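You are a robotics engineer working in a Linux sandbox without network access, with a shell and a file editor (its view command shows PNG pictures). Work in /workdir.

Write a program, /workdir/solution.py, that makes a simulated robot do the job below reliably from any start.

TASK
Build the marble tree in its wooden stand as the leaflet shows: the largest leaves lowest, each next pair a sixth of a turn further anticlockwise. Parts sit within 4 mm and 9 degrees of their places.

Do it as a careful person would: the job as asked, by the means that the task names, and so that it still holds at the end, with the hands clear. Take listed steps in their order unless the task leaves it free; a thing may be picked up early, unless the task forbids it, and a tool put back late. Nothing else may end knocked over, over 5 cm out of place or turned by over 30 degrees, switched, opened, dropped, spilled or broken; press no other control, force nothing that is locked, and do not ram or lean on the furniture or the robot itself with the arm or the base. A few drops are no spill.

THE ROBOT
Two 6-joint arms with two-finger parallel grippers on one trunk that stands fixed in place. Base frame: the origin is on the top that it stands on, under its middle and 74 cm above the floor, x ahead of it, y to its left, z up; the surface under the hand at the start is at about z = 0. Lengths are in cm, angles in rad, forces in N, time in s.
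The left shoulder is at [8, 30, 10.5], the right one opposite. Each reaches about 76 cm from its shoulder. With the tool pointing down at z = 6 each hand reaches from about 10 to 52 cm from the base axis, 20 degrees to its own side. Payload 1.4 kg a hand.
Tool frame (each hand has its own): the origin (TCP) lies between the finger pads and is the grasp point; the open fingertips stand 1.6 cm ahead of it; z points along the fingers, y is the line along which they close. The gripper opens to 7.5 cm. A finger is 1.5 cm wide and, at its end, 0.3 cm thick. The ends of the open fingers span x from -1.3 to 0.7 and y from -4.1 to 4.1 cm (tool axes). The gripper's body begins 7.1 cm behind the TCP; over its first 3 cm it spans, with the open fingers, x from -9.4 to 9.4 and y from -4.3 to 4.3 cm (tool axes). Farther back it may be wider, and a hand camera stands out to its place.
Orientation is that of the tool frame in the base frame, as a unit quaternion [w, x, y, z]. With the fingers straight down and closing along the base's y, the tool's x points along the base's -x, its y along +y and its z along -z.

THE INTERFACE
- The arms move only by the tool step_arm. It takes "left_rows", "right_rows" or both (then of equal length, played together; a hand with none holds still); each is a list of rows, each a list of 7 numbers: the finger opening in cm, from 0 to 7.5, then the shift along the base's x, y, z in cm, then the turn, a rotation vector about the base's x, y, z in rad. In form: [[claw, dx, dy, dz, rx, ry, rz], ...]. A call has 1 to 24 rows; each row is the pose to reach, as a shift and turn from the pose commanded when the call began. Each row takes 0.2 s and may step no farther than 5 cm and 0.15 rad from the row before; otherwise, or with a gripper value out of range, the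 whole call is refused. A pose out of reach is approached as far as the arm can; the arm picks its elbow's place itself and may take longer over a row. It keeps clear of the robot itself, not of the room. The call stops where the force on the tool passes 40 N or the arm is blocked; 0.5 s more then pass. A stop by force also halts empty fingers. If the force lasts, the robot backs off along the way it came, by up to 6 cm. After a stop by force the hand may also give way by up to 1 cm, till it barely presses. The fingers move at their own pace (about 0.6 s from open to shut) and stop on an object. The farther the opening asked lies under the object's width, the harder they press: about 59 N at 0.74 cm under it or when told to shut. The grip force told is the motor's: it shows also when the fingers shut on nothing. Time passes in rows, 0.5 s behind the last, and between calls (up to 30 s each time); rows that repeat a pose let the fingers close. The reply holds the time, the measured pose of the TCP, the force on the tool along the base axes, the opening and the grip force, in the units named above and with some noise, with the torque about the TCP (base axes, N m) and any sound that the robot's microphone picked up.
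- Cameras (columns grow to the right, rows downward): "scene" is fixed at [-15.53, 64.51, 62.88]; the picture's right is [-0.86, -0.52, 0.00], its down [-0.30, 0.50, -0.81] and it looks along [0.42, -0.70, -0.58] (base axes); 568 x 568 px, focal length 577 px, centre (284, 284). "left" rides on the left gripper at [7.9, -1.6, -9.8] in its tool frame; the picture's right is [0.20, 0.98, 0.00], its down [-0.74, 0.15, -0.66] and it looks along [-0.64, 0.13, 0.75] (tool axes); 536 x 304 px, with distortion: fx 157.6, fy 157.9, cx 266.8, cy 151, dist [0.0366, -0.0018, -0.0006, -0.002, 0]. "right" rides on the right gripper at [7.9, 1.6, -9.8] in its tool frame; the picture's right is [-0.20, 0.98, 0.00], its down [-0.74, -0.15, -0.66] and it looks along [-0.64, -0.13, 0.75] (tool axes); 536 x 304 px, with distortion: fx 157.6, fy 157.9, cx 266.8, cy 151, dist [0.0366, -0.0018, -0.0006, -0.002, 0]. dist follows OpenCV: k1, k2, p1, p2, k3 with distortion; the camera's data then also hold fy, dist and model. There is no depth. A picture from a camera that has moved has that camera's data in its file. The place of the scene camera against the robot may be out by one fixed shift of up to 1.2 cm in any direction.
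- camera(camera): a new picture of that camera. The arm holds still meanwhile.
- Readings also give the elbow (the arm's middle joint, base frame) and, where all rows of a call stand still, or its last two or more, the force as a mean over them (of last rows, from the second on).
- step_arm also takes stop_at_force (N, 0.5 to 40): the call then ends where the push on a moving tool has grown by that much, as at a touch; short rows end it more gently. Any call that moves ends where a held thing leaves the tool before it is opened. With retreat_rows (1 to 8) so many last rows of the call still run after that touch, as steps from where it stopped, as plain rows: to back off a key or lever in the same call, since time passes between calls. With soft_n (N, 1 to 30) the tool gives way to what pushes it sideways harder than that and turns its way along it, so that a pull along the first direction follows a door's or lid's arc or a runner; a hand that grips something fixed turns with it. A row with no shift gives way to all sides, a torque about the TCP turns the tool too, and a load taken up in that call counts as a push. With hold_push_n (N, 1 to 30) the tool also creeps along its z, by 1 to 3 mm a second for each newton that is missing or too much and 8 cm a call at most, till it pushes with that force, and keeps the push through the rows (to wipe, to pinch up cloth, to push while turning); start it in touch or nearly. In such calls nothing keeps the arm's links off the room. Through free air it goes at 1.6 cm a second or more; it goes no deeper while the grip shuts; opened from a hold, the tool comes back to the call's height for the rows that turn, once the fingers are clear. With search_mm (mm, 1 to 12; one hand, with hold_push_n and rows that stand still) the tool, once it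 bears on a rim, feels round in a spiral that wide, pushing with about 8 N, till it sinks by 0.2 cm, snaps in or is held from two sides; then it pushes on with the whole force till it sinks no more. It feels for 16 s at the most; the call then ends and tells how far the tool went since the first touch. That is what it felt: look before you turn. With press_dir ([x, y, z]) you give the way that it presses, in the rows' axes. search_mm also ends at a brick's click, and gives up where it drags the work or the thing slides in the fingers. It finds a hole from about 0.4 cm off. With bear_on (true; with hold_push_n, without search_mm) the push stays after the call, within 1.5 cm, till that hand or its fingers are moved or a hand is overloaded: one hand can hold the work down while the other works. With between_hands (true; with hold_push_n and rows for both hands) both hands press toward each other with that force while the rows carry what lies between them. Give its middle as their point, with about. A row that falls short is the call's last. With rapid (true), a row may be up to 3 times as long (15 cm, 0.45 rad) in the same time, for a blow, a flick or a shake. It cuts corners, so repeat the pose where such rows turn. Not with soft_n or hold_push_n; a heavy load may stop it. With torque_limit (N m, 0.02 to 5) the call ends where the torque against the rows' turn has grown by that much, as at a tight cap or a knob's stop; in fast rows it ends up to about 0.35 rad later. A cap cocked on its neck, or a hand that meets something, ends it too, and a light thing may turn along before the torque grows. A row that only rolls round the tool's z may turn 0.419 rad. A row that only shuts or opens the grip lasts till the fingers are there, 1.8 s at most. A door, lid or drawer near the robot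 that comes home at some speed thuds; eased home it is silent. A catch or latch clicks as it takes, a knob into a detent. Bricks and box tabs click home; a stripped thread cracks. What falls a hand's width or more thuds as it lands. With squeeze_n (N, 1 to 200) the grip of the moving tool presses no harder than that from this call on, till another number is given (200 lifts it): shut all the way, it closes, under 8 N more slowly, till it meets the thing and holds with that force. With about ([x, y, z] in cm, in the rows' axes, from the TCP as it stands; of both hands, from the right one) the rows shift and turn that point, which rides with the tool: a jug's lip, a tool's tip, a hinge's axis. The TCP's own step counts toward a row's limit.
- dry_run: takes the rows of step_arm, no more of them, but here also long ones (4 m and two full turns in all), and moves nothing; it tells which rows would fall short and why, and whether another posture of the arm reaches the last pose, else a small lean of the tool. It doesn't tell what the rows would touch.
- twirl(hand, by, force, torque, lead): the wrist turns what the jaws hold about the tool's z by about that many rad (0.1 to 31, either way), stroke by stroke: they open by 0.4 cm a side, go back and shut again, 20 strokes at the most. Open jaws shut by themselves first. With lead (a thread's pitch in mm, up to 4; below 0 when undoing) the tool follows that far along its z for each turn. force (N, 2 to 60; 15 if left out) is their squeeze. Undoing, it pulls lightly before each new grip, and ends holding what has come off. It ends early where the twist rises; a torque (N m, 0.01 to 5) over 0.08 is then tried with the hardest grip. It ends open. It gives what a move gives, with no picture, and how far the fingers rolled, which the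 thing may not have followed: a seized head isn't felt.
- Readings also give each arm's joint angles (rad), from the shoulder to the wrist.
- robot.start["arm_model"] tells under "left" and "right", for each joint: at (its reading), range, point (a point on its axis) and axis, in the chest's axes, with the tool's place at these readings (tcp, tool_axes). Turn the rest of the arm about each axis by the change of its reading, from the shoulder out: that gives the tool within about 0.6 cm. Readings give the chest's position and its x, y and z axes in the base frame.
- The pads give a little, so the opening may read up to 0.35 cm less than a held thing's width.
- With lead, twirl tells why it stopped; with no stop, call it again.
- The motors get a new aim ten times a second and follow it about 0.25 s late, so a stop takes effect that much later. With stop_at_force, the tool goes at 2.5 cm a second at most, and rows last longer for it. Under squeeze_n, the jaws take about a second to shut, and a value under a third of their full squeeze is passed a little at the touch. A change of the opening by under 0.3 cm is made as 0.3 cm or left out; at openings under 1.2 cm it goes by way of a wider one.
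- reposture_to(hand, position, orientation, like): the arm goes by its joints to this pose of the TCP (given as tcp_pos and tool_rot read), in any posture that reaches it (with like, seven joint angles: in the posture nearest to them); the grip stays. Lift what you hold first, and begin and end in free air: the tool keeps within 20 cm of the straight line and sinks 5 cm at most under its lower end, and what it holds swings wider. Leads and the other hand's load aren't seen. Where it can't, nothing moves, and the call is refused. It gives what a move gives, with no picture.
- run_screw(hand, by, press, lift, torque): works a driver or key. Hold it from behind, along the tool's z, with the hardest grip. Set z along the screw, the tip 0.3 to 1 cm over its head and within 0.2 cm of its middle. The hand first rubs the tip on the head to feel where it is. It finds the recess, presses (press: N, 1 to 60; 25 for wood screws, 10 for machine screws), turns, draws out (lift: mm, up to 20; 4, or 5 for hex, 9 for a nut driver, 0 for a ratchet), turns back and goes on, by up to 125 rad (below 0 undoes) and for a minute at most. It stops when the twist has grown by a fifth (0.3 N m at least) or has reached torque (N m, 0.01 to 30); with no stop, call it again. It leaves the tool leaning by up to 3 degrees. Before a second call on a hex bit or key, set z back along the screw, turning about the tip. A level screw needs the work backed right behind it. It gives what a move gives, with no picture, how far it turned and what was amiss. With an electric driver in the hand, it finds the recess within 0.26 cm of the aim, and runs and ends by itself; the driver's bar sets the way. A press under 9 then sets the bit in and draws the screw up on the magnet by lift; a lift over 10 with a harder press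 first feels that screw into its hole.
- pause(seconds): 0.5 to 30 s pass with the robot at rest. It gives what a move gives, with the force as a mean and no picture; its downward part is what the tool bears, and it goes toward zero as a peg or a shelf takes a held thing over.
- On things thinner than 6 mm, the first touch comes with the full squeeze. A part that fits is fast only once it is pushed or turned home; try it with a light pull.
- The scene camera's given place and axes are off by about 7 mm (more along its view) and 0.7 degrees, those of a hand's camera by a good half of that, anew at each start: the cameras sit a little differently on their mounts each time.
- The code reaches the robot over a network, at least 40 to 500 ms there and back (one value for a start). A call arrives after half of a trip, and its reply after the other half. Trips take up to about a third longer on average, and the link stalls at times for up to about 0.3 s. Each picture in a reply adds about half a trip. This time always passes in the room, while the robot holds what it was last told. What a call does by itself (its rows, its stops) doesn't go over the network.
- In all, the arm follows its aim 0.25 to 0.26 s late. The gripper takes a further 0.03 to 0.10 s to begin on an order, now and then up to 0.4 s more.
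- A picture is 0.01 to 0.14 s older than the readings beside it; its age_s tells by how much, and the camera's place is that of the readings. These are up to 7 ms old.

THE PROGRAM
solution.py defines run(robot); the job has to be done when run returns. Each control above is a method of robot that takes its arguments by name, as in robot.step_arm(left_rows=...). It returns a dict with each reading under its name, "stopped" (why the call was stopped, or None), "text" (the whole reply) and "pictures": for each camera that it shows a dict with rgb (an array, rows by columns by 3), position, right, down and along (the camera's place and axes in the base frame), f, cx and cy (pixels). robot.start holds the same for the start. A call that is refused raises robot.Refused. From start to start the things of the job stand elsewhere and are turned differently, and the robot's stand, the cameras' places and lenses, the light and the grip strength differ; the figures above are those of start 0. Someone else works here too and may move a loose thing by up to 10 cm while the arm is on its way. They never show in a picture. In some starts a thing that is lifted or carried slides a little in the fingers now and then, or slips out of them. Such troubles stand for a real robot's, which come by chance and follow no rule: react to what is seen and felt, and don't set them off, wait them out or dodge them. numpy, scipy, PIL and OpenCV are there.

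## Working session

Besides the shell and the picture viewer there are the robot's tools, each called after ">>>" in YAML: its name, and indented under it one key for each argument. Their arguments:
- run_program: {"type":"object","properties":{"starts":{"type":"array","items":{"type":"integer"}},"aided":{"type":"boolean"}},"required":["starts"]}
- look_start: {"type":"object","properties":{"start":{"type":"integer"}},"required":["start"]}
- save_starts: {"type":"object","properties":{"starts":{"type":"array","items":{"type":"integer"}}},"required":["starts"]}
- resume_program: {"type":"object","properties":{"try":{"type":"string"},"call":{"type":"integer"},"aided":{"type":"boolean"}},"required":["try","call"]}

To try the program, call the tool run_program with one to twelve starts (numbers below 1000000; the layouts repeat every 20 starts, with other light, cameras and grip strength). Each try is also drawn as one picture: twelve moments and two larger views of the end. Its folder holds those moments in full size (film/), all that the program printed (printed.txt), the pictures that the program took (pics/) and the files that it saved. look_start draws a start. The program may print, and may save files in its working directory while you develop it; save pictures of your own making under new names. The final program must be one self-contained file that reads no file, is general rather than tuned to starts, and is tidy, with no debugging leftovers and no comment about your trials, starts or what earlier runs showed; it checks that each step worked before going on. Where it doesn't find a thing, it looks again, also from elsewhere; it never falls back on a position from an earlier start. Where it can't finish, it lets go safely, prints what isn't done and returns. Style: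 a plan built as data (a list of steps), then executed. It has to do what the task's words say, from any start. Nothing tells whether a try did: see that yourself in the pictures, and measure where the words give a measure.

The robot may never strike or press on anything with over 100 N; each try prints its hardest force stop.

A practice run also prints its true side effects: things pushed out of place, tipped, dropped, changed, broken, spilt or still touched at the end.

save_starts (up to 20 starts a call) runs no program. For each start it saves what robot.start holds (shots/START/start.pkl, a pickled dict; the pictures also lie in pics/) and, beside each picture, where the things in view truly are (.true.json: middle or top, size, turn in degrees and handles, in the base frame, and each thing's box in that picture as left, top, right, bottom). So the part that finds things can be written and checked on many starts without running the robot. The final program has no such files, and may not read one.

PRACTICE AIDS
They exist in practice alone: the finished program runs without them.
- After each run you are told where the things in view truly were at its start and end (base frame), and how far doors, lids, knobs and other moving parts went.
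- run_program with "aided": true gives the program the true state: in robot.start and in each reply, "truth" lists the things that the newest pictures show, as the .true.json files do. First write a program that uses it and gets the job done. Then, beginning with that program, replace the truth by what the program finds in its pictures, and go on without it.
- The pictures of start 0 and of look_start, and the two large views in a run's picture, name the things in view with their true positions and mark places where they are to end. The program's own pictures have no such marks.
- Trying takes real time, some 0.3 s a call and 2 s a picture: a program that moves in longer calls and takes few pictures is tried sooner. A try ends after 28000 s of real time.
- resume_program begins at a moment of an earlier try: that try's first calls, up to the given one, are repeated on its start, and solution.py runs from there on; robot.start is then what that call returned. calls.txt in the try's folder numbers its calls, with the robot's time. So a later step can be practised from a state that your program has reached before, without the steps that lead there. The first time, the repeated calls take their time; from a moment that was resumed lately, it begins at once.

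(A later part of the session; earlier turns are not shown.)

```bash
cd /workdir && cat src/a_geom.py src/a2_const.py src/b_shape.py src/c_view.py
```

```text
from collections import defaultdict, namedtuple
from functools import partial
from itertools import product

import cv2
import numpy as np
from scipy.spatial import ConvexHull, cKDTree
from scipy.spatial.distance import cdist
from scipy.spatial.transform import Rotation

DEG = np.pi / 180
UP = np.array([0.0, 0.0, 1.0])


# ---------------------------------------------------------------- geometry

def rot(vector):
    return cv2.Rodrigues(np.array(vector, float))[0]


def rotvec(matrix):
    return Rotation.from_matrix(matrix).as_rotvec()


def pose(matrix, position):
    out = np.eye(4)
    out[:3, :3], out[:3, 3] = matrix, position
    return out


def shift(x=0.0, y=0.0, z=0.0):
    return pose(np.eye(3), [x, y, z])


def upright(position, yaw):
    return pose(rot(UP * yaw), position)


def twisted(twist):
    return pose(rot(twist[3:]), twist[:3])


def inv(frame):
    return pose(frame[:3, :3].T, -frame[:3, :3].T @ frame[:3, 3])


def apply(frame, points):
    return points @ frame[:3, :3].T + frame[:3, 3]


def unit(vectors):
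    return vectors / np.maximum(np.linalg.norm(vectors, axis=-1, keepdims=True), 1e-12)


def wrap(angle, period=2 * np.pi):
    return (angle + period / 2) % period - period / 2


def yaw_of(frame):
    return np.arctan2(frame[1, 0] - frame[0, 1], frame[0, 0] + frame[1, 1])


def lean_of(frame):
    return np.arccos(np.clip(frame[2, 2], -1, 1))


def apart(a, b):
    """Distance and angle between two poses."""
    cosine = ((a[:3, :3] * b[:3, :3]).sum() - 1) / 2
    return np.linalg.norm(a[:3, 3] - b[:3, 3]), np.arccos(np.clip(cosine, -1, 1))


def between(a, b, share):
    turn = rot(share * rotvec(b[:3, :3] @ a[:3, :3].T))
    return pose(turn @ a[:3, :3], a[:3, 3] + share * (b[:3, 3] - a[:3, 3]))


def ring(radius, sides=32, phase=0.0):
    angles = phase + np.arange(sides) * 2 * np.pi / sides
    return radius * np.c_[np.cos(angles), np.sin(angles)]


def hexagon(across_flats):
    return ring(across_flats / np.sqrt(3), 6, np.pi / 6)


# ---------------------------------------------------------------- the kit (cm)

LEAVES = ["purple", "blue", "green", "yellow", "orange", "red"]  # largest first
HUB, HUB_HEIGHT, HOLE = 1.4, 1.2, 1.25
PEG, CHAMFER, CHAMFER_IN = 1.2, 0.2, 0.11
TRUNK_BODY, TRUNK_TOP = 1.4, 3.7
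STAND_RADIUS, STAND_INNER, STAND_RIM, STAND_FLOOR = 9.57, 9.1, 2.45, 1.2
STAND_SEAT, STAND_TOP = 1.6, 2.7
WING_PLATE, WING_WALL = 0.25, 1.0
LARGEST_WING = [(0.9, 1.3), (1.95, 1.6), (3.9, 2.18), (4.7, 2.35), (5.5, 2.33), (6.25, 2.0), (7.0, 1.25), (7.72, 0)]
SMALLEST_WING = [(0.9, 1.15), (1.95, 1.3), (2.6, 1.39), (3.05, 1.42), (3.45, 1.35), (3.9, 1.1), (4.3, 0.6), (4.72, 0)]
BUD_PROFILE = [(1.4, 0), (1.42, 1.4), (1.67, 2.0), (1.58, 2.6), (1.14, 3.2), (0.6, 3.7), (0.15, 4.1)]
TRAY_FLOOR = 0.4
FINGER_BACK, FINGER_END = 0.7, 1.6
FINGER_SECTIONS = [(-5.3, -9.6, 2.5, 2.0), (-3.2, -5.4, 1.5, 0.8), (-1.35, -3.5, 0.68, 0.1), (1.6, -0.55, 0.16, 0.1)]

# Colour: (hue, its tolerance, least and greatest saturation).
COLOURS = {
    "purple": (268, 22, 0.22, 1.1), "blue": (218, 20, 0.3, 1.1), "green": (135, 28, 0.28, 1.1),
    "yellow": (50, 9, 0.5, 1.1), "orange": (22, 10, 0.55, 1.1), "red": (0, 12, 0.4, 1.1),
    "wood": (40, 14, 0.1, 0.44), "table": (34, 12, 0.3, 0.72),
}
# Weak colours take on what is near them, so each is told by three limits. A limit weighs a pixel's redness,
# blueness and brightness (logarithms), then how these stand out from its surroundings, and adds a constant.
WEAK_COLOURS = {
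    "brown": [(-25, -8, -4.8, -13, -11, 4, 10.5), (23, 11, -8.3, 29, 5, -13.5, 0.2), (5.7, -6.5, 2, 31, 1, 0, -1.3)],
    "pink": [(14, 20, 0, 23, 19, 0, -4), (11, -24, 1, 32, -23, 6, 2.4), (-15, 20, 0, -10, 9, 2, 10)],
}

# ---------------------------------------------------------------- the parts' shapes

SHARP, SMOOTH, HOLLOW = range(3)


class Shape:
    """Points along a part's edges, and convex solids that tell what it hides."""

    def __init__(self):
        self.rows, self.solids = [], []

    def edge(self, a, b, face1, face2, kind, colour, spacing=0.2):
        length = np.linalg.norm(b - a)
        count = max(1, round(length / spacing))
        for t in (np.arange(count) + 0.5) / count:
            self.rows.append((a + t * (b - a), unit(b - a), face1, face2, kind, length / count, colour))

    def prism(self, outline, low, high):
        sides = np.roll(outline, -1, 0) - outline
        normals = unit(np.c_[sides[:, 1], -sides[:, 0], np.zeros(len(sides))])
        walls = np.c_[normals, (normals[:, :2] * outline).sum(1)]
        self.solids.append(np.vstack([walls, [[0, 0, -1, -low], [0, 0, 1, high]]]))

    def lathe(self, levels, colour, sides=SMOOTH, soft_rings=(), spacing=0.2):
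        """Edges of a body that is given as (outline, height) pairs from its foot on."""
        rings = [np.c_[outline, np.full(len(outline), z)] for outline, z in levels]
        bands = [unit(np.cross(np.roll(a, -1, 0) - a, b - a)) for a, b in zip(rings, rings[1:])]
        count = len(rings[0])
        faces = [np.tile(-UP, (count, 1))] + bands + [np.tile(UP, (count, 1))]
        for i in range(count):
            for k, points in enumerate(rings):
                a, b = points[i], points[(i + 1) % count]
                convex = np.cross(faces[k][i], faces[k + 1][i]) @ (b - a) < 0
                kind = SMOOTH if k in soft_rings else SHARP if convex else HOLLOW
                self.edge(a, b, faces[k][i], faces[k + 1][i], kind, colour, spacing)
            for k, band in enumerate(bands):
                if levels[k][1] != levels[k + 1][1]:
                    self.edge(rings[k][i], rings[k + 1][i], band[i - 1], band[i], sides, colour, spacing)

    def peg(self, low, high):
        self.lathe([(hexagon(PEG), low), (hexagon(PEG), high - CHAMFER), (hexagon(PEG - 2 * CHAMFER_IN), high)],
                   "brown", SHARP, soft_rings=(0,), spacing=0.15)
        self.prism(hexagon(PEG), low, high - CHAMFER)

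    def finish(self, footprint=None):
        self.footprint = footprint
        (self.points, self.tangents, self.face1, self.face2,
         self.kinds, self.lengths, self.colours) = map(np.array, zip(*self.rows))
        self.reach = np.linalg.norm(self.points, axis=1).max()
        self.planes, self.starts = np.vstack(self.solids), np.cumsum([0] + [len(solid) for solid in self.solids[:-1]])
        return self

    def hides(self, eye, points, beyond=1.0, swell=-0.02):
        """Which of the rays from the eye to the points pass through the part."""
        room = self.planes[:, 3] + swell - self.planes[:, :3] @ eye
        rate = (points - eye) @ self.planes[:, :3].T
        t = room / np.where(np.abs(rate) < 1e-9, 1e-9, rate)
        enter = np.maximum.reduceat(np.where(rate < 0, t, 0), self.starts, axis=1)
        leave = np.minimum.reduceat(np.where(rate < 0, beyond, t), self.starts, axis=1)
        return (enter < np.minimum(leave, beyond)).any(1)


def stand_shape():
    shape = Shape()
    shape.lathe([(ring(STAND_RADIUS, 96), 0), (ring(STAND_RADIUS, 96), STAND_RIM),
                 (ring(STAND_INNER, 96), STAND_RIM), (ring(STAND_INNER, 96), STAND_FLOOR)], "wood",
                soft_rings=(3,), spacing=0.6)
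    shape.peg(STAND_SEAT, STAND_TOP)
    inner, outer = ring(STAND_INNER + 0.2, 20), ring(STAND_RADIUS - 0.05, 20)
    for i in range(len(inner)):
        shape.prism(np.array([inner[i - 1], outer[i - 1], outer[i], inner[i]]), 0.1, STAND_RIM - 0.08)
    return shape.finish(ring(STAND_RADIUS))


def trunk_shape():
    shape = Shape()
    shape.lathe([(ring(HUB), 0), (ring(HUB), TRUNK_BODY)], "brown")
    shape.prism(ring(HUB), 0, TRUNK_BODY)
    shape.peg(TRUNK_BODY, TRUNK_TOP)
    return shape.finish(ring(HUB))


def bud_shape():
    shape = Shape()
    shape.lathe([(ring(r), z) for r, z in BUD_PROFILE], "pink", soft_rings=range(1, len(BUD_PROFILE)))
    for (r0, z0), (r1, z1) in zip(BUD_PROFILE, BUD_PROFILE[1:]):
        shape.prism(ring(min(r0, r1)), z0, z1)
    return shape.finish(ring(max(BUD_PROFILE)[0]))


def leaf_shape(colour):
    size = LEAVES.index(colour) / (len(LEAVES) - 1)
    x, y = ((1 - size) * np.array(LARGEST_WING) + size * np.array(SMALLEST_WING)).T
    shape = Shape()
    shape.lathe([(ring(HUB), 0), (ring(HUB), HUB_HEIGHT)], colour)
    shape.prism(ring(HUB), 0, HUB_HEIGHT)
    hole = np.c_[hexagon(HOLE), np.full(6, HUB_HEIGHT)]
    for a, b in zip(hole, np.roll(hole, -1, 0)):
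        shape.edge(a, b, UP, -unit((a + b) * [1, 1, 0]), SHARP, colour)
    wing = np.vstack([np.c_[x, -y], np.c_[x, y][-2::-1]])
    for outline in (wing, -wing):
        shape.prism(outline, 0, WING_PLATE)
        for i, (a, b) in enumerate(zip(outline, outline[1:])):
            out = unit(np.array([b[1] - a[1], a[0] - b[0], 0]))
            walled = len(x) - 2 <= i < len(outline) - 2
            height = WING_WALL if walled else WING_PLATE
            if walled:
                shape.prism(np.array([a, b, b - 0.2 * out[:2], a - 0.2 * out[:2]]), 0, height)
            shape.edge(np.r_[a, height], np.r_[b, height], UP, out, SMOOTH, colour, 0.3)
            shape.edge(np.r_[a, 0], np.r_[b, 0], -UP, out, SMOOTH, colour, 0.3)
    return shape.finish(np.vstack([wing, -wing]))


def finger_shape(side):
    """A finger in the tool's axes, with its inner face at y = 0. Only its last 3 cm have edges."""
    levels = [(np.array([(front, 0), (FINGER_BACK, 0), (FINGER_BACK, side * thick), (front, side * rib)])[::side], z)
              for z, front, thick, rib in FINGER_SECTIONS]
    shape = Shape()
    shape.lathe(levels[-2:], "dark", SMOOTH, (0, 1))
    shape.rows = [row for row in shape.rows if row[0][2] > levels[-2][1]]
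    for pair in zip(levels, levels[1:]):
        planes = ConvexHull(np.vstack([np.c_[outline, np.full(4, z)] for outline, z in pair])).equations
        shape.solids.append(np.unique(planes.round(6), axis=0) * [1, 1, 1, -1])
    shape.prism(np.array([(-10, -4.5), (0.7, -4.5), (0.7, 3), (-10, 3)])[::side] * [1, side], -8.5, -5.3)
    return shape.finish()

# ---------------------------------------------------------------- pictures

def ramp(values, middle, width):
    return np.clip((values - middle) / width + 0.5, 0, 1)


def white_balance(picture):
    """Gains that make the paper and the walls in a picture neutral."""
    rgb = cv2.GaussianBlur(picture["rgb"].astype(np.float32), (0, 0), 1).reshape(-1, 3)
    pale = rgb[(rgb.min(1) > 0.76 * rgb.max(1)) & (rgb.max(1) > 110) & (rgb.max(1) < 250)]
    if len(pale) < 500:
        return np.ones(3)
    return np.clip([1, 1, 0.96] / np.median(pale / pale[:, 1:2], axis=0), 0.88, 1.14)


class View:
    """A hand camera's picture, with the frame that the camera rides in."""

    def __init__(self, picture, camera, gains):
        self.image = cv2.GaussianBlur((picture["rgb"] * gains).astype(np.float32), (0, 0), 0.6)
        self.hsv = cv2.cvtColor(self.image, cv2.COLOR_RGB2HSV)
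        self.focal = np.array([picture["f"], picture.get("fy", picture["f"])])
        self.centre = np.array([picture["cx"], picture["cy"]])
        self.distortion = np.array(picture.get("dist", np.zeros(5)), float)
        self.camera, self.masks = camera, {}

    def mask(self, colour):
        """How well each pixel has that colour, from 0 to 1; "dark" is the grippers'."""
        if colour not in self.masks:
            hue, saturation, value = cv2.split(self.hsv)
            if colour == "dark":
                mask = ramp(-saturation * value, -40, 20) * ramp(-value, -105, 30)
            elif colour in WEAK_COLOURS:
                red, green, blue = cv2.split(np.log(self.image + 8))
                tone = np.dstack([red - green, blue - green, np.maximum.reduce([red, green, blue]) - 4.5])
                traits = np.dstack([tone, tone - cv2.GaussianBlur(tone, (0, 0), 2.5), np.ones_like(hue)])
                mask = ramp(traits @ np.transpose(WEAK_COLOURS[colour]), 0, 3.5).prod(2)
            else:
                middle, tolerance, least, most = COLOURS[colour]
                mask = (ramp(-np.abs(wrap(hue - middle, 360)), -tolerance, 0.6 * tolerance)
                        * ramp(saturation, least, 0.14) * ramp(-saturation, -most, 0.14)
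                        * ramp(saturation * value, 12, 8))
            self.masks[colour] = mask.astype(np.float32)
        return self.masks[colour]

    def project(self, points):
        local = apply(inv(self.camera.pose()), points)
        x, y = np.moveaxis(local[..., :2] / np.maximum(local[..., 2:], 1e-3), -1, 0)
        k1, k2, p1, p2, k3 = self.distortion
        r2 = np.minimum(x * x + y * y, 6)
        gain = 1 + r2 * (k1 + r2 * (k2 + r2 * k3))
        bent = np.stack([x * gain + 2 * p1 * x * y + p2 * (r2 + 2 * x * x),
                         y * gain + p1 * (r2 + 2 * y * y) + 2 * p2 * x * y], -1)
        return bent * self.focal + self.centre

    def inside(self, pixels, margin=3):
        size = np.array(self.image.shape[1::-1])
        return ((pixels > margin) & (pixels < size - 1 - margin)).all(-1)

    def may_show(self, part):
        local = apply(inv(self.camera.pose()), part.pose()[:3, 3])
        return local[2] > 0 and np.linalg.norm(local) < 42

    def commands(self, part):
        """Whether the view is near and steep enough to tell that a part is gone."""
        sight = self.camera.pose()[:3, 3] - part.pose()[:3, 3]
        return np.linalg.norm(sight) < min(28, sight[2] / 0.6)


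def sample(image, pixels):
    grid = pixels.astype(np.float32).reshape(len(pixels), -1, 2)
    values = cv2.remap(image, grid, None, cv2.INTER_LINEAR, borderMode=cv2.BORDER_REPLICATE)
    return values.reshape(pixels.shape[:-1] + image.shape[2:])


class Outline:
    """The edges of one part that one view should show, and where the picture has them."""

    def __init__(self, view, part, others=()):
        self.view, self.part = view, part
        shape, place, eye = part.shape, part.pose(), view.camera.pose()[:3, 3]
        local_eye = apply(inv(place), eye)
        sight = unit(local_eye - shape.points)
        front1, front2 = (sight * shape.face1).sum(1) > 0, (sight * shape.face2).sum(1) > 0
        shown = np.choose(shape.kinds, [front1 | front2, front1 != front2, front1 & front2])
        index = np.flatnonzero(shown & view.inside(view.project(apply(place, shape.points))))
        index = index[~shape.hides(local_eye, shape.points[index])]
        across = unit(np.cross(shape.tangents[index], sight[index]))
        across *= np.where((across * (shape.face1 + shape.face2)[index]).sum(1) < 0, -1, 1)[:, None]
        points = apply(place, shape.points[index])
        beside = apply(place, shape.points[index] + 0.15 * across)
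        border = (front1 != front2)[index] & ~shape.hides(local_eye, apply(inv(place), beside), 3)
        free = np.ones(len(index), bool)
        for other in others:
            back = inv(other.pose())
            if other is not part and len(points) and other.may_hide(eye, place[:3, 3], shape.reach):
                swell = 0.12 if other.colour == "dark" != part.colour else -0.02
                for probe in (points, beside):
                    free &= ~other.shape.hides(apply(back, eye), apply(back, probe), swell=swell)
                if other.colour == part.colour:
                    border &= ~other.shape.hides(apply(back, eye), apply(back, beside), 3)
        index, points, beside = index[free], points[free], beside[free]
        self.local, self.border, self.colours = shape.points[index], border[free], shape.colours[index]
        pixels = view.project(points)
        along = (view.project(points + 0.01 * shape.tangents[index] @ place[:3, :3].T) - pixels) / 0.01
        self.spans = np.minimum(np.linalg.norm(along, axis=1) * shape.lengths[index], 4)
        self.spans[self.colours == "wood"] *= 0.25  # Wood on wood is a poor guide.
        self.normals = unit(along)[:, ::-1] * [1, -1]
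        self.normals *= np.where(((view.project(beside) - pixels) * self.normals).sum(1) < 0, -1, 1)[:, None]

    def __len__(self):
        return len(self.local)

    def pixels(self):
        return self.view.project(apply(self.part.pose(), self.local))

    def own_colour(self, pixels, index=slice(None)):
        values, colours = np.zeros(pixels.shape[:-1], np.float32), self.colours[index]
        for colour in set(colours):
            values[colours == colour] = sample(self.view.mask(colour), pixels[colours == colour])
        return values

    def patches(self):
        """The border points by colour, thinned out."""
        for colour in set(self.colours):
            index = np.flatnonzero(self.border & (self.colours == colour))
            if self.spans[index].sum() > 12:
                yield index[::1 + len(index) // 70], self.spans[index].sum()

    def scores(self, index, shifts):
        """How well these border points lie on the picture after each shift, from 0 to 1."""
        pixels, normals = self.pixels()[index, None] + shifts, self.normals[index, None]
        inner, outer = (self.own_colour(pixels + depth * normals, index) for depth in (-1.7, 1.7))
        contrast = np.linalg.norm(sample(self.view.image, pixels + 1.2 * normals)
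                                  - sample(self.view.image, pixels - 1.2 * normals), axis=2)
        merit = inner * (0.2 + 0.4 * (1 - outer) + 0.4 * contrast / (contrast + 20))
        return self.spans[index] @ merit / self.spans[index].sum()

    def match(self, reach):
        """For each edge point: how far outward the picture has it (pixels), and how surely."""
        steps = np.arange(-reach - 2, reach + 2.01, 0.5)
        pixels = self.pixels()[:, None] + steps[:, None] * self.normals[:, None]
        sideways = self.normals[:, None, ::-1] * [0.7, -0.7]
        profile = sum(sample(self.view.image, pixels + k * sideways) for k in (-1, 0, 1)) / 3
        own = self.own_colour(pixels)
        change = profile[:, 4:-2] - profile[:, 2:-4]
        slope = np.linalg.norm(change, axis=2)
        inner, outer = own[:, :-6], own[:, 6:]
        gate = inner * np.where(self.border[:, None], 1 - (0.85 if reach > 2 else 0.6) * outer, outer * (reach <= 2))
        wood = self.colours == "wood"
        gate[wood] = inner[wood] * np.where(change[wood].sum(2) < 0, 1, 0.4 * (reach <= 2))
        steps = steps[3:-3]
        peaks = (slope[:, 1:-1] >= slope[:, :-2]) & (slope[:, 1:-1] > slope[:, 2:])
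        merit = peaks * (np.sqrt(slope) * gate * np.exp(-(steps / reach) ** 2))[:, 1:-1]
        rows, best = np.arange(len(merit)), merit.argmax(1) + 1
        before, top, after = (slope[rows, best + k] for k in (-1, 0, 1))
        offsets = steps[best] + np.clip(0.25 * (before - after) / np.minimum(before - 2 * top + after, -1e-6), -0.25, 0.25)
        trust = (merit.max(1) > 0) * gate[rows, best] * top ** 2 / (top ** 2 + 10 ** 2)
        return offsets, trust

    def sharpness(self):
        """How closely all edges, the inner ones too, lie on the picture's."""
        if not len(self):
            return 0.0
        offsets, trust = self.match(1.5)
        return self.spans @ (trust * (np.exp(-(offsets / 0.6) ** 2) - 0.3))

    def agreement(self):
        """Length of border (pixels) that the picture confirms, and length that it should show."""
        if not len(self):
            return np.zeros(2)
        offsets, trust = self.match(2)
        weights = self.spans * self.border
        return np.array([weights @ ((np.abs(offsets) < 1.2) & (trust > 0.2)), weights.sum()])
```

```bash
cd /workdir && cat src/d_filter.py src/e_kin.py src/f_arm.py
```

```text
# ---------------------------------------------------------------- what is known of places

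def spread(side, height, lean, turn):
    """Standard deviations of a pose, from cm and degrees."""
    return np.array([side, side, height, lean * DEG, lean * DEG, turn * DEG])


class Patch(namedtuple("Patch", "slopes shifts gains noise")):
    """A piece of outline, and what speaks for each shift of it in the picture."""

    def peaks(self):
        gains = self.gains.copy()
        for _ in range(3):
            best = gains.argmax()
            if gains[best] > 0:
                yield best
            gains[np.linalg.norm(self.shifts - self.shifts[best], axis=1) < 6] = 0


class Estimate:
    """A Kalman filter over small corrections to all frames: the arms', the cameras' and the parts'."""

    def __init__(self):
        self.mean, self.covariance = np.zeros(0), np.zeros((0, 0))

    def add(self, deviations):
        index = np.arange(len(deviations)) + len(self.mean)
        self.mean = np.r_[self.mean, np.zeros(len(index))]
        self.covariance = np.pad(self.covariance, (0, len(index)))
        self.fade(index, 0, deviations)
        return index

    def fade(self, index, keep, deviations):
        """Keep that share of some corrections and add fresh doubt to them."""
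        self.mean[index] *= keep
        self.covariance[index] *= keep
        self.covariance[:, index] *= keep
        self.covariance[index, index] += np.square(deviations)

    def save(self):
        return self.mean.copy(), self.covariance.copy()

    def restore(self, saved):
        self.mean, self.covariance = saved[0].copy(), saved[1].copy()

    def slopes(self, view, part, points, directions):
        """How points of a part move along given directions in the picture with each correction."""
        pixels = view.project(points)
        pull = np.stack([((view.project(points + 1e-3 * axis) - pixels) * directions).sum(1) / 1e-3
                         for axis in np.eye(3)], 1)
        slopes = np.zeros((len(points), len(self.mean)))
        for sign, frame in ((1, part), (-1, view.camera)):
            while frame is not None:
                place = frame.pose()
                axes = place[:3, :3]
                local = np.c_[pull @ axes, np.cross(points - place[:3, 3], pull) @ axes]
                slopes[:, frame.index] += sign * local @ frame.basis
                frame = frame.parent
        return slopes

    def lock(self, outlines):
        """Shifts that lay the outlines of one view roughly onto the picture and that agree with each other."""
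        patches = []
        for outline in outlines:
            for index, length in outline.patches():
                middle = apply(outline.part.pose(), np.tile(outline.local[index].mean(0), (2, 1)))
                slopes = self.slopes(outline.view, outline.part, middle, np.eye(2))
                radius = int(np.clip(5 * np.sqrt(np.diag(slopes @ self.covariance @ slopes.T).max()), 4, 40))
                steps = np.arange(-radius, radius + 1, 1 + (radius > 12))
                shifts = np.stack(np.meshgrid(steps, steps), -1).reshape(-1, 2)
                gains = np.sqrt(min(length, 200)) * 3 * (outline.scores(index, shifts) - 0.42)
                noise = 1 + 0.03 * np.ptp(outline.pixels()[index], axis=0).max()
                patches.append(Patch(slopes, shifts, gains, noise))
        if not patches:
            return []
        patches.sort(key=lambda patch: -patch.gains.max())
        slopes = np.vstack([patch.slopes for patch in patches])
        joint = 2 * slopes @ self.covariance @ slopes.T + np.diag(np.repeat([patch.noise ** 2 for patch in patches], 2))

        def grow(first, peak):
            mean, covariance, total, terms = np.zeros(len(joint)), joint, 0.0, []
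            for i in [first] + [i for i in range(len(patches)) if i != first]:
                patch, own = patches[i], slice(2 * i, 2 * i + 2)
                misses, weight = patch.shifts - mean[own], np.linalg.inv(covariance[own, own])
                merits = patch.gains - 0.5 * (misses @ weight * misses).sum(1)
                best = peak if i == first else merits.argmax()
                if merits[best] > 0 or i == first:
                    gain = covariance[:, own] @ weight
                    mean, covariance = mean + gain @ misses[best], covariance - gain @ covariance[own]
                    total += merits[best]
                    terms.append((patch.slopes, patch.shifts[best], np.full(2, patch.noise ** -2)))
            return total, terms

        return max([(0.0, [])] + [grow(i, peak) for i, patch in enumerate(patches) for peak in patch.peaks()],
                   key=lambda result: result[0])[1]

    def fit(self, views, parts, scenery=(), search=True):
        """Correct all frames so that the parts' edges lie where the views show them."""
        prior, weight = self.mean.copy(), np.linalg.inv(self.covariance)
        scenery = list(parts) + [part for part in scenery if part not in parts]

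        def outlines():
            found = [Outline(view, part, scenery) for view in views for part in parts if view.may_show(part)]
            return [outline for outline in found if outline.spans @ outline.border > 12]

        def solve(terms, start):
            matrix, vector = weight.copy(), weight @ (prior - start)
            for slopes, misses, weights in terms:
                matrix += slopes.T @ (slopes * weights[:, None])
                vector += slopes.T @ (weights * misses)
            self.mean = start + np.linalg.solve(matrix, vector)
            return matrix

        if search:
            found = outlines()
            solve([term for view in views for term in self.lock([o for o in found if o.view is view])], prior)
        for reaches in ((6, 4, 3), (3, 2, 2, 1.5, 1.5))[0 if search else 1:]:
            found = outlines()
            for reach in reaches:
                terms = []
                for outline in found:
                    offsets, trust = outline.match(reach)
                    points = apply(outline.part.pose(), outline.local)
                    weights = trust * outline.spans / (1 + (offsets / (0.35 * reach)) ** 2) / max(reach, 2)
                    terms.append((self.slopes(outline.view, outline.part, points, outline.normals), offsets, weights))
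                matrix = solve(terms, self.mean)
        self.covariance = np.linalg.inv(matrix)
        return {part: Sighting(*sum((o.agreement() for o in found if o.part is part), np.zeros(2))) for part in parts}


class Sighting(namedtuple("Sighting", "confirmed expected")):
    """How much of a part's border the pictures confirm, and how much they should show (pixels)."""

    def good(self):
        return self.expected > 25 and self.confirmed > 0.5 * self.expected

    def bad(self):
        return self.expected > 40 and self.confirmed < 0.35 * self.expected


class Frame:
    """A pose in a parent frame (or in the room), known up to a correction that the estimate holds."""

    def __init__(self, estimate, parent, base, deviations):
        self.estimate, self.parent, self.base = estimate, parent, base
        self.index, self.basis = estimate.add(deviations), np.eye(6, len(deviations))

    def local(self):
        return self.base @ twisted(self.basis @ self.estimate.mean[self.index])

    def pose(self):
        return self.local() if self.parent is None else self.parent.pose() @ self.local()

    def put(self, place, deviations, parent=None, pivot=np.eye(4)):
        """Start afresh from this pose in the room. The deviations are in the axes of the pivot, a local frame."""
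        self.parent, self.base = parent, place if parent is None else inv(parent.pose()) @ place
        axes = pivot[:3, :3]
        self.basis = np.block([[axes, np.cross(pivot[:3, 3], axes.T).T], [np.zeros((3, 3)), axes]])
        self.estimate.fade(self.index, 0, deviations)

    def turn(self, angle):
        self.base = self.base @ upright(np.zeros(3), angle)
        self.basis = np.kron(np.eye(2), rot(-UP * angle)) @ self.basis

    def loosen(self, deviations):
        self.estimate.fade(self.index, 1, deviations)


class Part(Frame):
    def __init__(self, estimate, shape, colour, kind=None):
        super().__init__(estimate, None, np.eye(4), np.ones(6))
        self.shape, self.colour, self.kind = shape, colour, kind
        self.found = self.in_the_way = False  # A part that is missed still counts as an obstacle where it was.

    def may_hide(self, eye, middle, radius):
        """Whether the part comes near the line of sight to a ball."""
        sight, own = unit(middle - eye), self.pose()[:3, 3] - eye
        reach = 11 if self.colour == "dark" else self.shape.reach
        return np.linalg.norm(own - max(own @ sight, 0) * sight) < radius + reach


# ---------------------------------------------------------------- the arms' kinematics

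def about(axis, angle):
    out, i, j = np.eye(4), (axis + 1) % 3, (axis + 2) % 3
    out[i, i] = out[j, j] = np.cos(angle)
    out[j, i], out[i, j] = np.sin(angle), -np.sin(angle)
    return out


def aimed(position, heading, tilt):
    """The tool pointing down, then tilted forward, and facing that way."""
    return shift(*position) @ about(2, heading) @ about(1, np.pi - tilt)


class Kinematics:
    """A turning base, three pitch joints, a sideways wrist joint and a roll joint."""
    AXES, JOINTS, MIDDLES = (2, 1, 1, 1, 0, 2), [0, 1, 3, 4, 5, 6], np.array([0, 0, 0, 0, np.pi / 2, 0])
    WRIST_AMENDS = np.array([24, 0, -6.5])  # The readings make up for what the wrist's offset does to the fingertips.

    def __init__(self, model, chest):
        points, mirror = np.array(model["point"])[self.JOINTS] + chest, np.sign(model["axis"][0][2])
        self.signs = np.array([mirror, 1, 1, 1, mirror, mirror])
        readings = self.read(model["at"])
        self.low, self.high = np.sort([self.read(ends) for ends in np.transpose(model["range"])], axis=0)
        self.base = points[0] * [1, 1, 0]
        shoulder, elbow, wrist = apply(about(2, -readings[0]), points[1:4] - self.base)
        upper, fore, axes = elbow - shoulder, wrist - elbow, np.array(model["tool_axes"]).T
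        bend = np.arctan2(fore[0], fore[2]) - readings[1:3].sum()
        drop = mirror * (points[4] - points[3]) @ np.cross(model["axis"][5], model["axis"][4])
        self.zeros = np.array([0, 0, bend, -bend, 0, 0])
        self.links = [self.base, shoulder * [1, 0, 1], np.linalg.norm(upper) * UP, np.linalg.norm(fore) * UP,
                      drop * UP, np.zeros(3)]
        self.tool = np.zeros(3)
        self.tool = (model["tcp"] + chest - self.chain(readings)[-1][:3, 3]) @ axes

    def read(self, readings):
        return self.signs * (np.array(readings)[self.JOINTS] - self.MIDDLES)

    def chain(self, angles):
        """The frames of the six joints and of the tool."""
        frames = [np.eye(4)]
        for link, axis, angle in zip(self.links, self.AXES, angles + self.zeros):
            frames.append(frames[-1] @ shift(*link) @ about(axis, angle))
        return frames[1:] + [frames[-1] @ shift(*self.tool)]

    def angles(self, tool):
        """The joint angles for a pose of the tool, elbow up; None if it is too far."""
        wrist = apply(tool, -self.tool) - self.base
        turn = np.arctan2(wrist[1], wrist[0])
        m = about(2, -turn) @ tool
        pitch = np.arctan2(m[0, 2], m[2, 2]) % (2 * np.pi)
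        upper, fore, drop = (link[2] for link in self.links[2:5])
        out = np.hypot(*wrist[:2]) - self.links[1][0] - drop * np.sin(pitch)
        height = wrist[2] - self.links[1][2] - drop * np.cos(pitch)
        cosine = (out ** 2 + height ** 2 - upper ** 2 - fore ** 2) / (2 * upper * fore)
        if abs(cosine) >= 1:
            return None
        elbow = np.arccos(cosine)
        shoulder = np.arctan2(out, height) - np.arctan2(fore * np.sin(elbow), upper + fore * cosine)
        return np.array([turn, shoulder, elbow, pitch - shoulder - elbow,
                         -np.arcsin(np.clip(m[1, 2], -1, 1)), np.arctan2(m[1, 0], m[1, 1])]) - self.zeros

    def margin(self, angles):
        """How far the joints stay from their limits, and the elbow from being straight."""
        if angles is None:
            return -1.0
        return min((angles - self.low).min(), (self.high - angles).min(), angles[2] + self.zeros[2] - 0.35)

    def steps(self, a, b, length, turn):
        """Joint angles from a (left out) to b, so close that the tool moves about that far from each to the next."""
        tools = [self.chain(angles)[-1] for angles in np.linspace(a, b, 4)]
        count = 3 * max(np.max(np.divide(apart(*pair), (length, turn))) for pair in zip(tools, tools[1:]))
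        return np.linspace(a, b, int(count) + 2)[1:]

    def errors(self, angles):
        """How the tool (in its axes) moves with each of the arm's faults; see ARM_DOUBT."""
        *joints, tool = self.chain(angles)
        axes = np.array([frame[:3, axis] for frame, axis in zip(joints, self.AXES)] + list(np.eye(3)[:2]))
        levers = tool[:3, 3] - np.array([frame[:3, 3] for frame in joints] + [self.base] * 2)
        twists = np.c_[np.cross(axes, levers) @ tool[:3, :3], axes @ tool[:3, :3]].T
        loads = np.cross(axes, levers - 12 * tool[:3, 2])[1:5, 2] / [25, 25, 10, 5]
        sags, shifts = twists[:, 1:5] * loads, np.r_[tool[:3, :3].T, np.zeros((3, 3))]
        twists[:, 3] += shifts @ self.WRIST_AMENDS
        return np.c_[twists, sags, shifts, np.eye(6)]



# ---------------------------------------------------------------- moving an arm

# An arm's faults: the six joints' offsets, its foot's lean, four joints' sag, and its foot's place.
ARM_DOUBT = [0.008] * 3 + [0.045] * 3 + [0.012] * 2 + [0.006] * 3 + [0.012] + [0.35, 0.4, 0.2]
POSTURE_DOUBT = spread(0.12, 0.12, 0.25, 0.25)  # What is left, and differs from posture to posture.
APPROACH = [(0, 1, 2.5), (0, 1, 2.5), (0, 0.5, 2), (0, 0, 1.5), (0, 0, 1), (0, 0, 0.5), (0, 0, 0)]
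LEAD_LIMIT = spread(2, 2, 5, 5)
WIDE_OPEN = 7.5
# The robot stops a hand when one of these balls (x, y, z, radius) meets the axis of the arm's own foot.
GUARD, FOOT_HEIGHT = np.array([(9.24, 1.56, -9.23, 7.56), (0, 5.6, -4.84, 7.19), (0, -5.6, -4.84, 7.19)]), 9.3


class Trouble(Exception):
    """Something went otherwise than planned; the step may be tried again."""


def gripper_balls():
    """Balls (x, y, z, radius) that cover the shut gripper, and how they move along y as it opens."""
    levels, fronts, thicknesses, _ = np.transpose(FINGER_SECTIONS)
    balls = []
    for z, side in product((1.5, 1.0, 0.4, -0.4, -1.3, -2.4, -3.8), (1, -1)):
        front, radius = np.interp(z, levels, fronts), np.interp(z, levels, thicknesses) / 2
        count = 2 + int((FINGER_BACK - front) / max(2 * radius, 0.8))
        balls += [(x, side * radius, z, radius, side / 2)
                  for x in np.linspace(front + radius, FINGER_BACK - radius, count)]
    balls += [(x, y, -7.2, 2.7, 0) for x, y in product((-8, -4.5, -1), (-3, 0, 3))]
    balls += [(x, y, -10.3, 3.0, 0) for x, y in product((3.5, 7.6), (-1.8, 1.8))]
    balls += [(-4.4, 0, z, 4.0, 0) for z in (-11.5, -15)]
    return np.array(balls)


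class Arm:
    """One arm: what it is told, what it reads, and where its hand, camera and fingers truly are."""
    BALLS = gripper_balls()

    def __init__(self, robot, side, estimate):
        start, picture = robot.start, robot.start["pictures"][side]
        self.robot, self.side, self.estimate = robot, side, estimate
        self.kinematics = Kinematics(start["arm_model"][side], np.array(start["chest position"]))
        self.angles = self.kinematics.read(start[f"{side}_joint angles"])
        self.hand = Frame(estimate, None, np.eye(4), np.r_[ARM_DOUBT, POSTURE_DOUBT])
        self.fingers = [Part(estimate, finger_shape(sign), "dark") for sign in (1, -1)]
        for finger in self.fingers:
            finger.put(np.eye(4), spread(0.03, 0.03, 0.1, 0.1), self.hand)
        self.take_in(start)
        self.command, self.opening, self.held = self.hand.base, min(self.width, WIDE_OPEN), None
        self.lead = np.array([0, 0, -0.4, 0, 0, 0])  # How far the command has to lie beyond the goal.
        axes = Rotation.from_matrix(np.transpose([picture["right"], picture["down"], picture["along"]]))
        mount = inv(self.hand.base) @ pose(axes.as_matrix(), picture["position"])
        self.camera = Frame(estimate, self.hand, mount, spread(0.3, 0.3, 0.4, 0.4))
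        self.gains = white_balance(picture)
        estimate.fit([View(picture, self.camera, self.gains)], self.fingers)

    def kept(self, angles):
        """The share of the posture's own error that still holds in another posture."""
        return np.exp(-(np.linalg.norm(angles - self.angles) / 0.6) ** 1.5)

    def take_in(self, reply):
        angles = self.kinematics.read(reply[f"{self.side}_joint angles"])
        keep = self.kept(angles)
        self.estimate.fade(self.hand.index[-6:], keep, POSTURE_DOUBT * np.sqrt(1 - keep ** 2))
        axes = Rotation.from_quat(np.roll(reply[f"{self.side}_tool_rot"], -1)).as_matrix()
        self.hand.base, self.hand.basis = pose(axes, reply[f"{self.side}_tcp_pos"]), self.kinematics.errors(angles)
        self.angles, self.width = angles, reply[f"{self.side}_grip_width"]
        for finger, sign in zip(self.fingers, (1, -1)):
            finger.base = shift(y=sign * self.width / 2)

    def look(self):
        return View(self.robot.camera(camera=self.side)["pictures"][self.side], self.camera, self.gains)

    def true_angles(self):
        angles = self.kinematics.angles(self.hand.pose())
        return self.angles if angles is None else angles

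    def reading_for(self, tool):
        """What the arm will read when its tool truly has that pose."""
        reading = tool @ inv(self.hand.pose()) @ self.hand.base
        for _ in range(2):
            angles = self.kinematics.angles(reading)
            if angles is None:
                raise Trouble("the place is out of reach")
            errors = self.estimate.mean[self.hand.index]
            errors[-6:] *= self.kept(angles)
            reading = tool @ inv(twisted(self.kinematics.errors(angles) @ errors))
        return reading

    def balls(self, angles, opening):
        """Balls that cover the gripper, and balls that cover the links."""
        *joints, tool = self.kinematics.chain(angles)
        centres = self.BALLS[:, :3] + opening * self.BALLS[:, 4:] * [0, 1, 0]
        corners = np.array([frame[:3, 3] for frame in joints[1:5]])
        links = np.vstack([np.linspace(a, b, count) for a, b, count in zip(corners, corners[1:], (8, 8, 3))])
        return np.c_[apply(tool, centres), self.BALLS[:, 3]], np.c_[links, np.full(len(links), 4.2)]

    def leeway(self, angles):
        """How far the hand stays from where the robot would stop it near the arm's own foot."""
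        tool = self.kinematics.chain(angles)[-1]
        if np.hypot(*(tool[:3, 3] - self.kinematics.base)[:2]) > 28:
            return 10.0
        tool = tool @ inv(twisted(self.kinematics.errors(angles) @ self.estimate.mean[self.hand.index]))
        centres = apply(tool, GUARD[:, :3] * [1, 1 if self.side == "right" else -1, 1]) - self.kinematics.base
        centres[:, 2] = np.maximum(centres[:, 2] - FOOT_HEIGHT, 0)
        return (np.linalg.norm(centres, axis=1) - GUARD[:, 3]).min()

    def effort(self, tool, rise=0.0):
        """How awkward that pose is, and the same one raised; infinite if either is out of reach."""
        margin, postures = np.inf, [self.kinematics.angles(shift(z=z) @ tool) for z in ((rise, 0) if rise else (0,))]
        for angles in postures:
            margin = min(margin, self.kinematics.margin(angles))
            if margin > 0.1:
                leeway = self.leeway(angles)
                margin = min(margin, 0.12 * leeway if leeway < 4 else 1)
        return 0.1 / margin + 2 * angles[4] ** 2 + 0.5 * angles[5] ** 2 if margin > 0.1 else np.inf

    def rows(self, poses):
        return {f"{self.side}_rows": [np.r_[self.opening, p[:3, 3] - self.command[:3, 3],
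                                            rotvec(p[:3, :3] @ self.command[:3, :3].T)].tolist() for p in poses]}

    def may_go(self, poses):
        """Whether the robot would let the hand pass through these poses."""
        return "fall short" not in self.robot.dry_run(**self.rows(poses))["text"]

    def follow(self, poses, opening=None):
        """Command these poses one after the other, with more between them where they lie far apart."""
        self.opening = self.opening if opening is None else opening
        path = []
        for a, b in zip([self.command] + poses, poses):
            count = max(1, int(np.ceil(max(np.divide(apart(a, b), (4.5, 0.14))))))
            path += [between(a, b, (k + 1) / count) for k in range(count)]
        while path:
            chunk, path = path[:24], path[24:]
            reply = self.robot.step_arm(**self.rows(chunk))
            self.take_in(reply)
            fell_short = "out of reach" in reply["text"]
            self.command = self.hand.base if reply["stopped"] or fell_short else chunk[-1]
            if self.held and self.width < 0.5 * self.held.kind.width:
                self.held.found, self.held.in_the_way, self.held = False, False, None
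                raise Trouble("the part has slipped out of the fingers")
            if reply["stopped"] or fell_short:
                raise Trouble(reply["stopped"] or "the arm fell short")

    def set_fingers(self, opening):
        self.follow([self.command] * 2, opening)

    def radial_axes(self):
        return rot(UP * self.angles[0])

    def aim_for(self, frame, goal):
        """The command that brings the hand, or the part in it, down to that pose."""
        reading, axes = self.reading_for(goal @ inv(frame.pose()) @ self.hand.pose()), self.radial_axes()
        return pose(rot(axes @ self.lead[3:]) @ reading[:3, :3], reading[:3, 3] + axes @ self.lead[:3])

    def miss(self, frame, goal):
        place, axes = frame.pose(), self.radial_axes()
        return np.r_[(place[:3, 3] - goal[:3, 3]) @ axes, rotvec(place[:3, :3] @ goal[:3, :3].T) @ axes]

    def settle(self, frame, goal, tolerance, tries):
        """Come to rest at a pose. Friction lets only the same approach end alike, so it is repeated, better aimed."""
        for _ in range(tries):
            aim = self.aim_for(frame, goal)
            self.follow([shift(*self.radial_axes() @ offset) @ aim for offset in APPROACH])
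            miss = self.miss(frame, goal)
            gains = np.where(np.abs(miss) > spread(0.15, 0.15, 1, 1), 1, [0.5, 0.5, 0.5, 0, 0, 0])
            self.lead = np.clip(self.lead - gains * miss, -LEAD_LIMIT, LEAD_LIMIT)
            if within(miss, tolerance):
                return

    def glide(self, frame, goals):
        self.follow([self.aim_for(frame, goal) for goal in goals])

    def rise(self, height, opening=None):
        """Go straight up, as far as that is in reach."""
        steps = [shift(z=z) @ self.hand.pose() for z in np.arange(1, height + 1.01)]
        self.follow([self.reading_for(step) for step in steps if self.effort(step) < np.inf], opening)

    def swing(self, stations, opening=None):
        """Go by way of these true poses, with the joints turning evenly from each to the next."""
        ends = [self.angles] + [self.kinematics.angles(self.reading_for(station)) for station in stations]
        path = []
        for a, b in zip(ends, ends[1:]):
            leg = [self.kinematics.chain(angles)[-1] for angles in self.kinematics.steps(a, b, 3.5, 0.12)]
            path += leg + leg[-1:]
        self.follow(path, opening)


def within(miss, tolerance):
    """Whether a miss is small: sideways under the tolerance, and in height and angle to match."""
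    return (np.hypot(*miss[:2]) < tolerance and abs(miss[2]) < 1.5 * tolerance
            and np.abs(miss[3:]).max() < 22 * DEG * tolerance)
```

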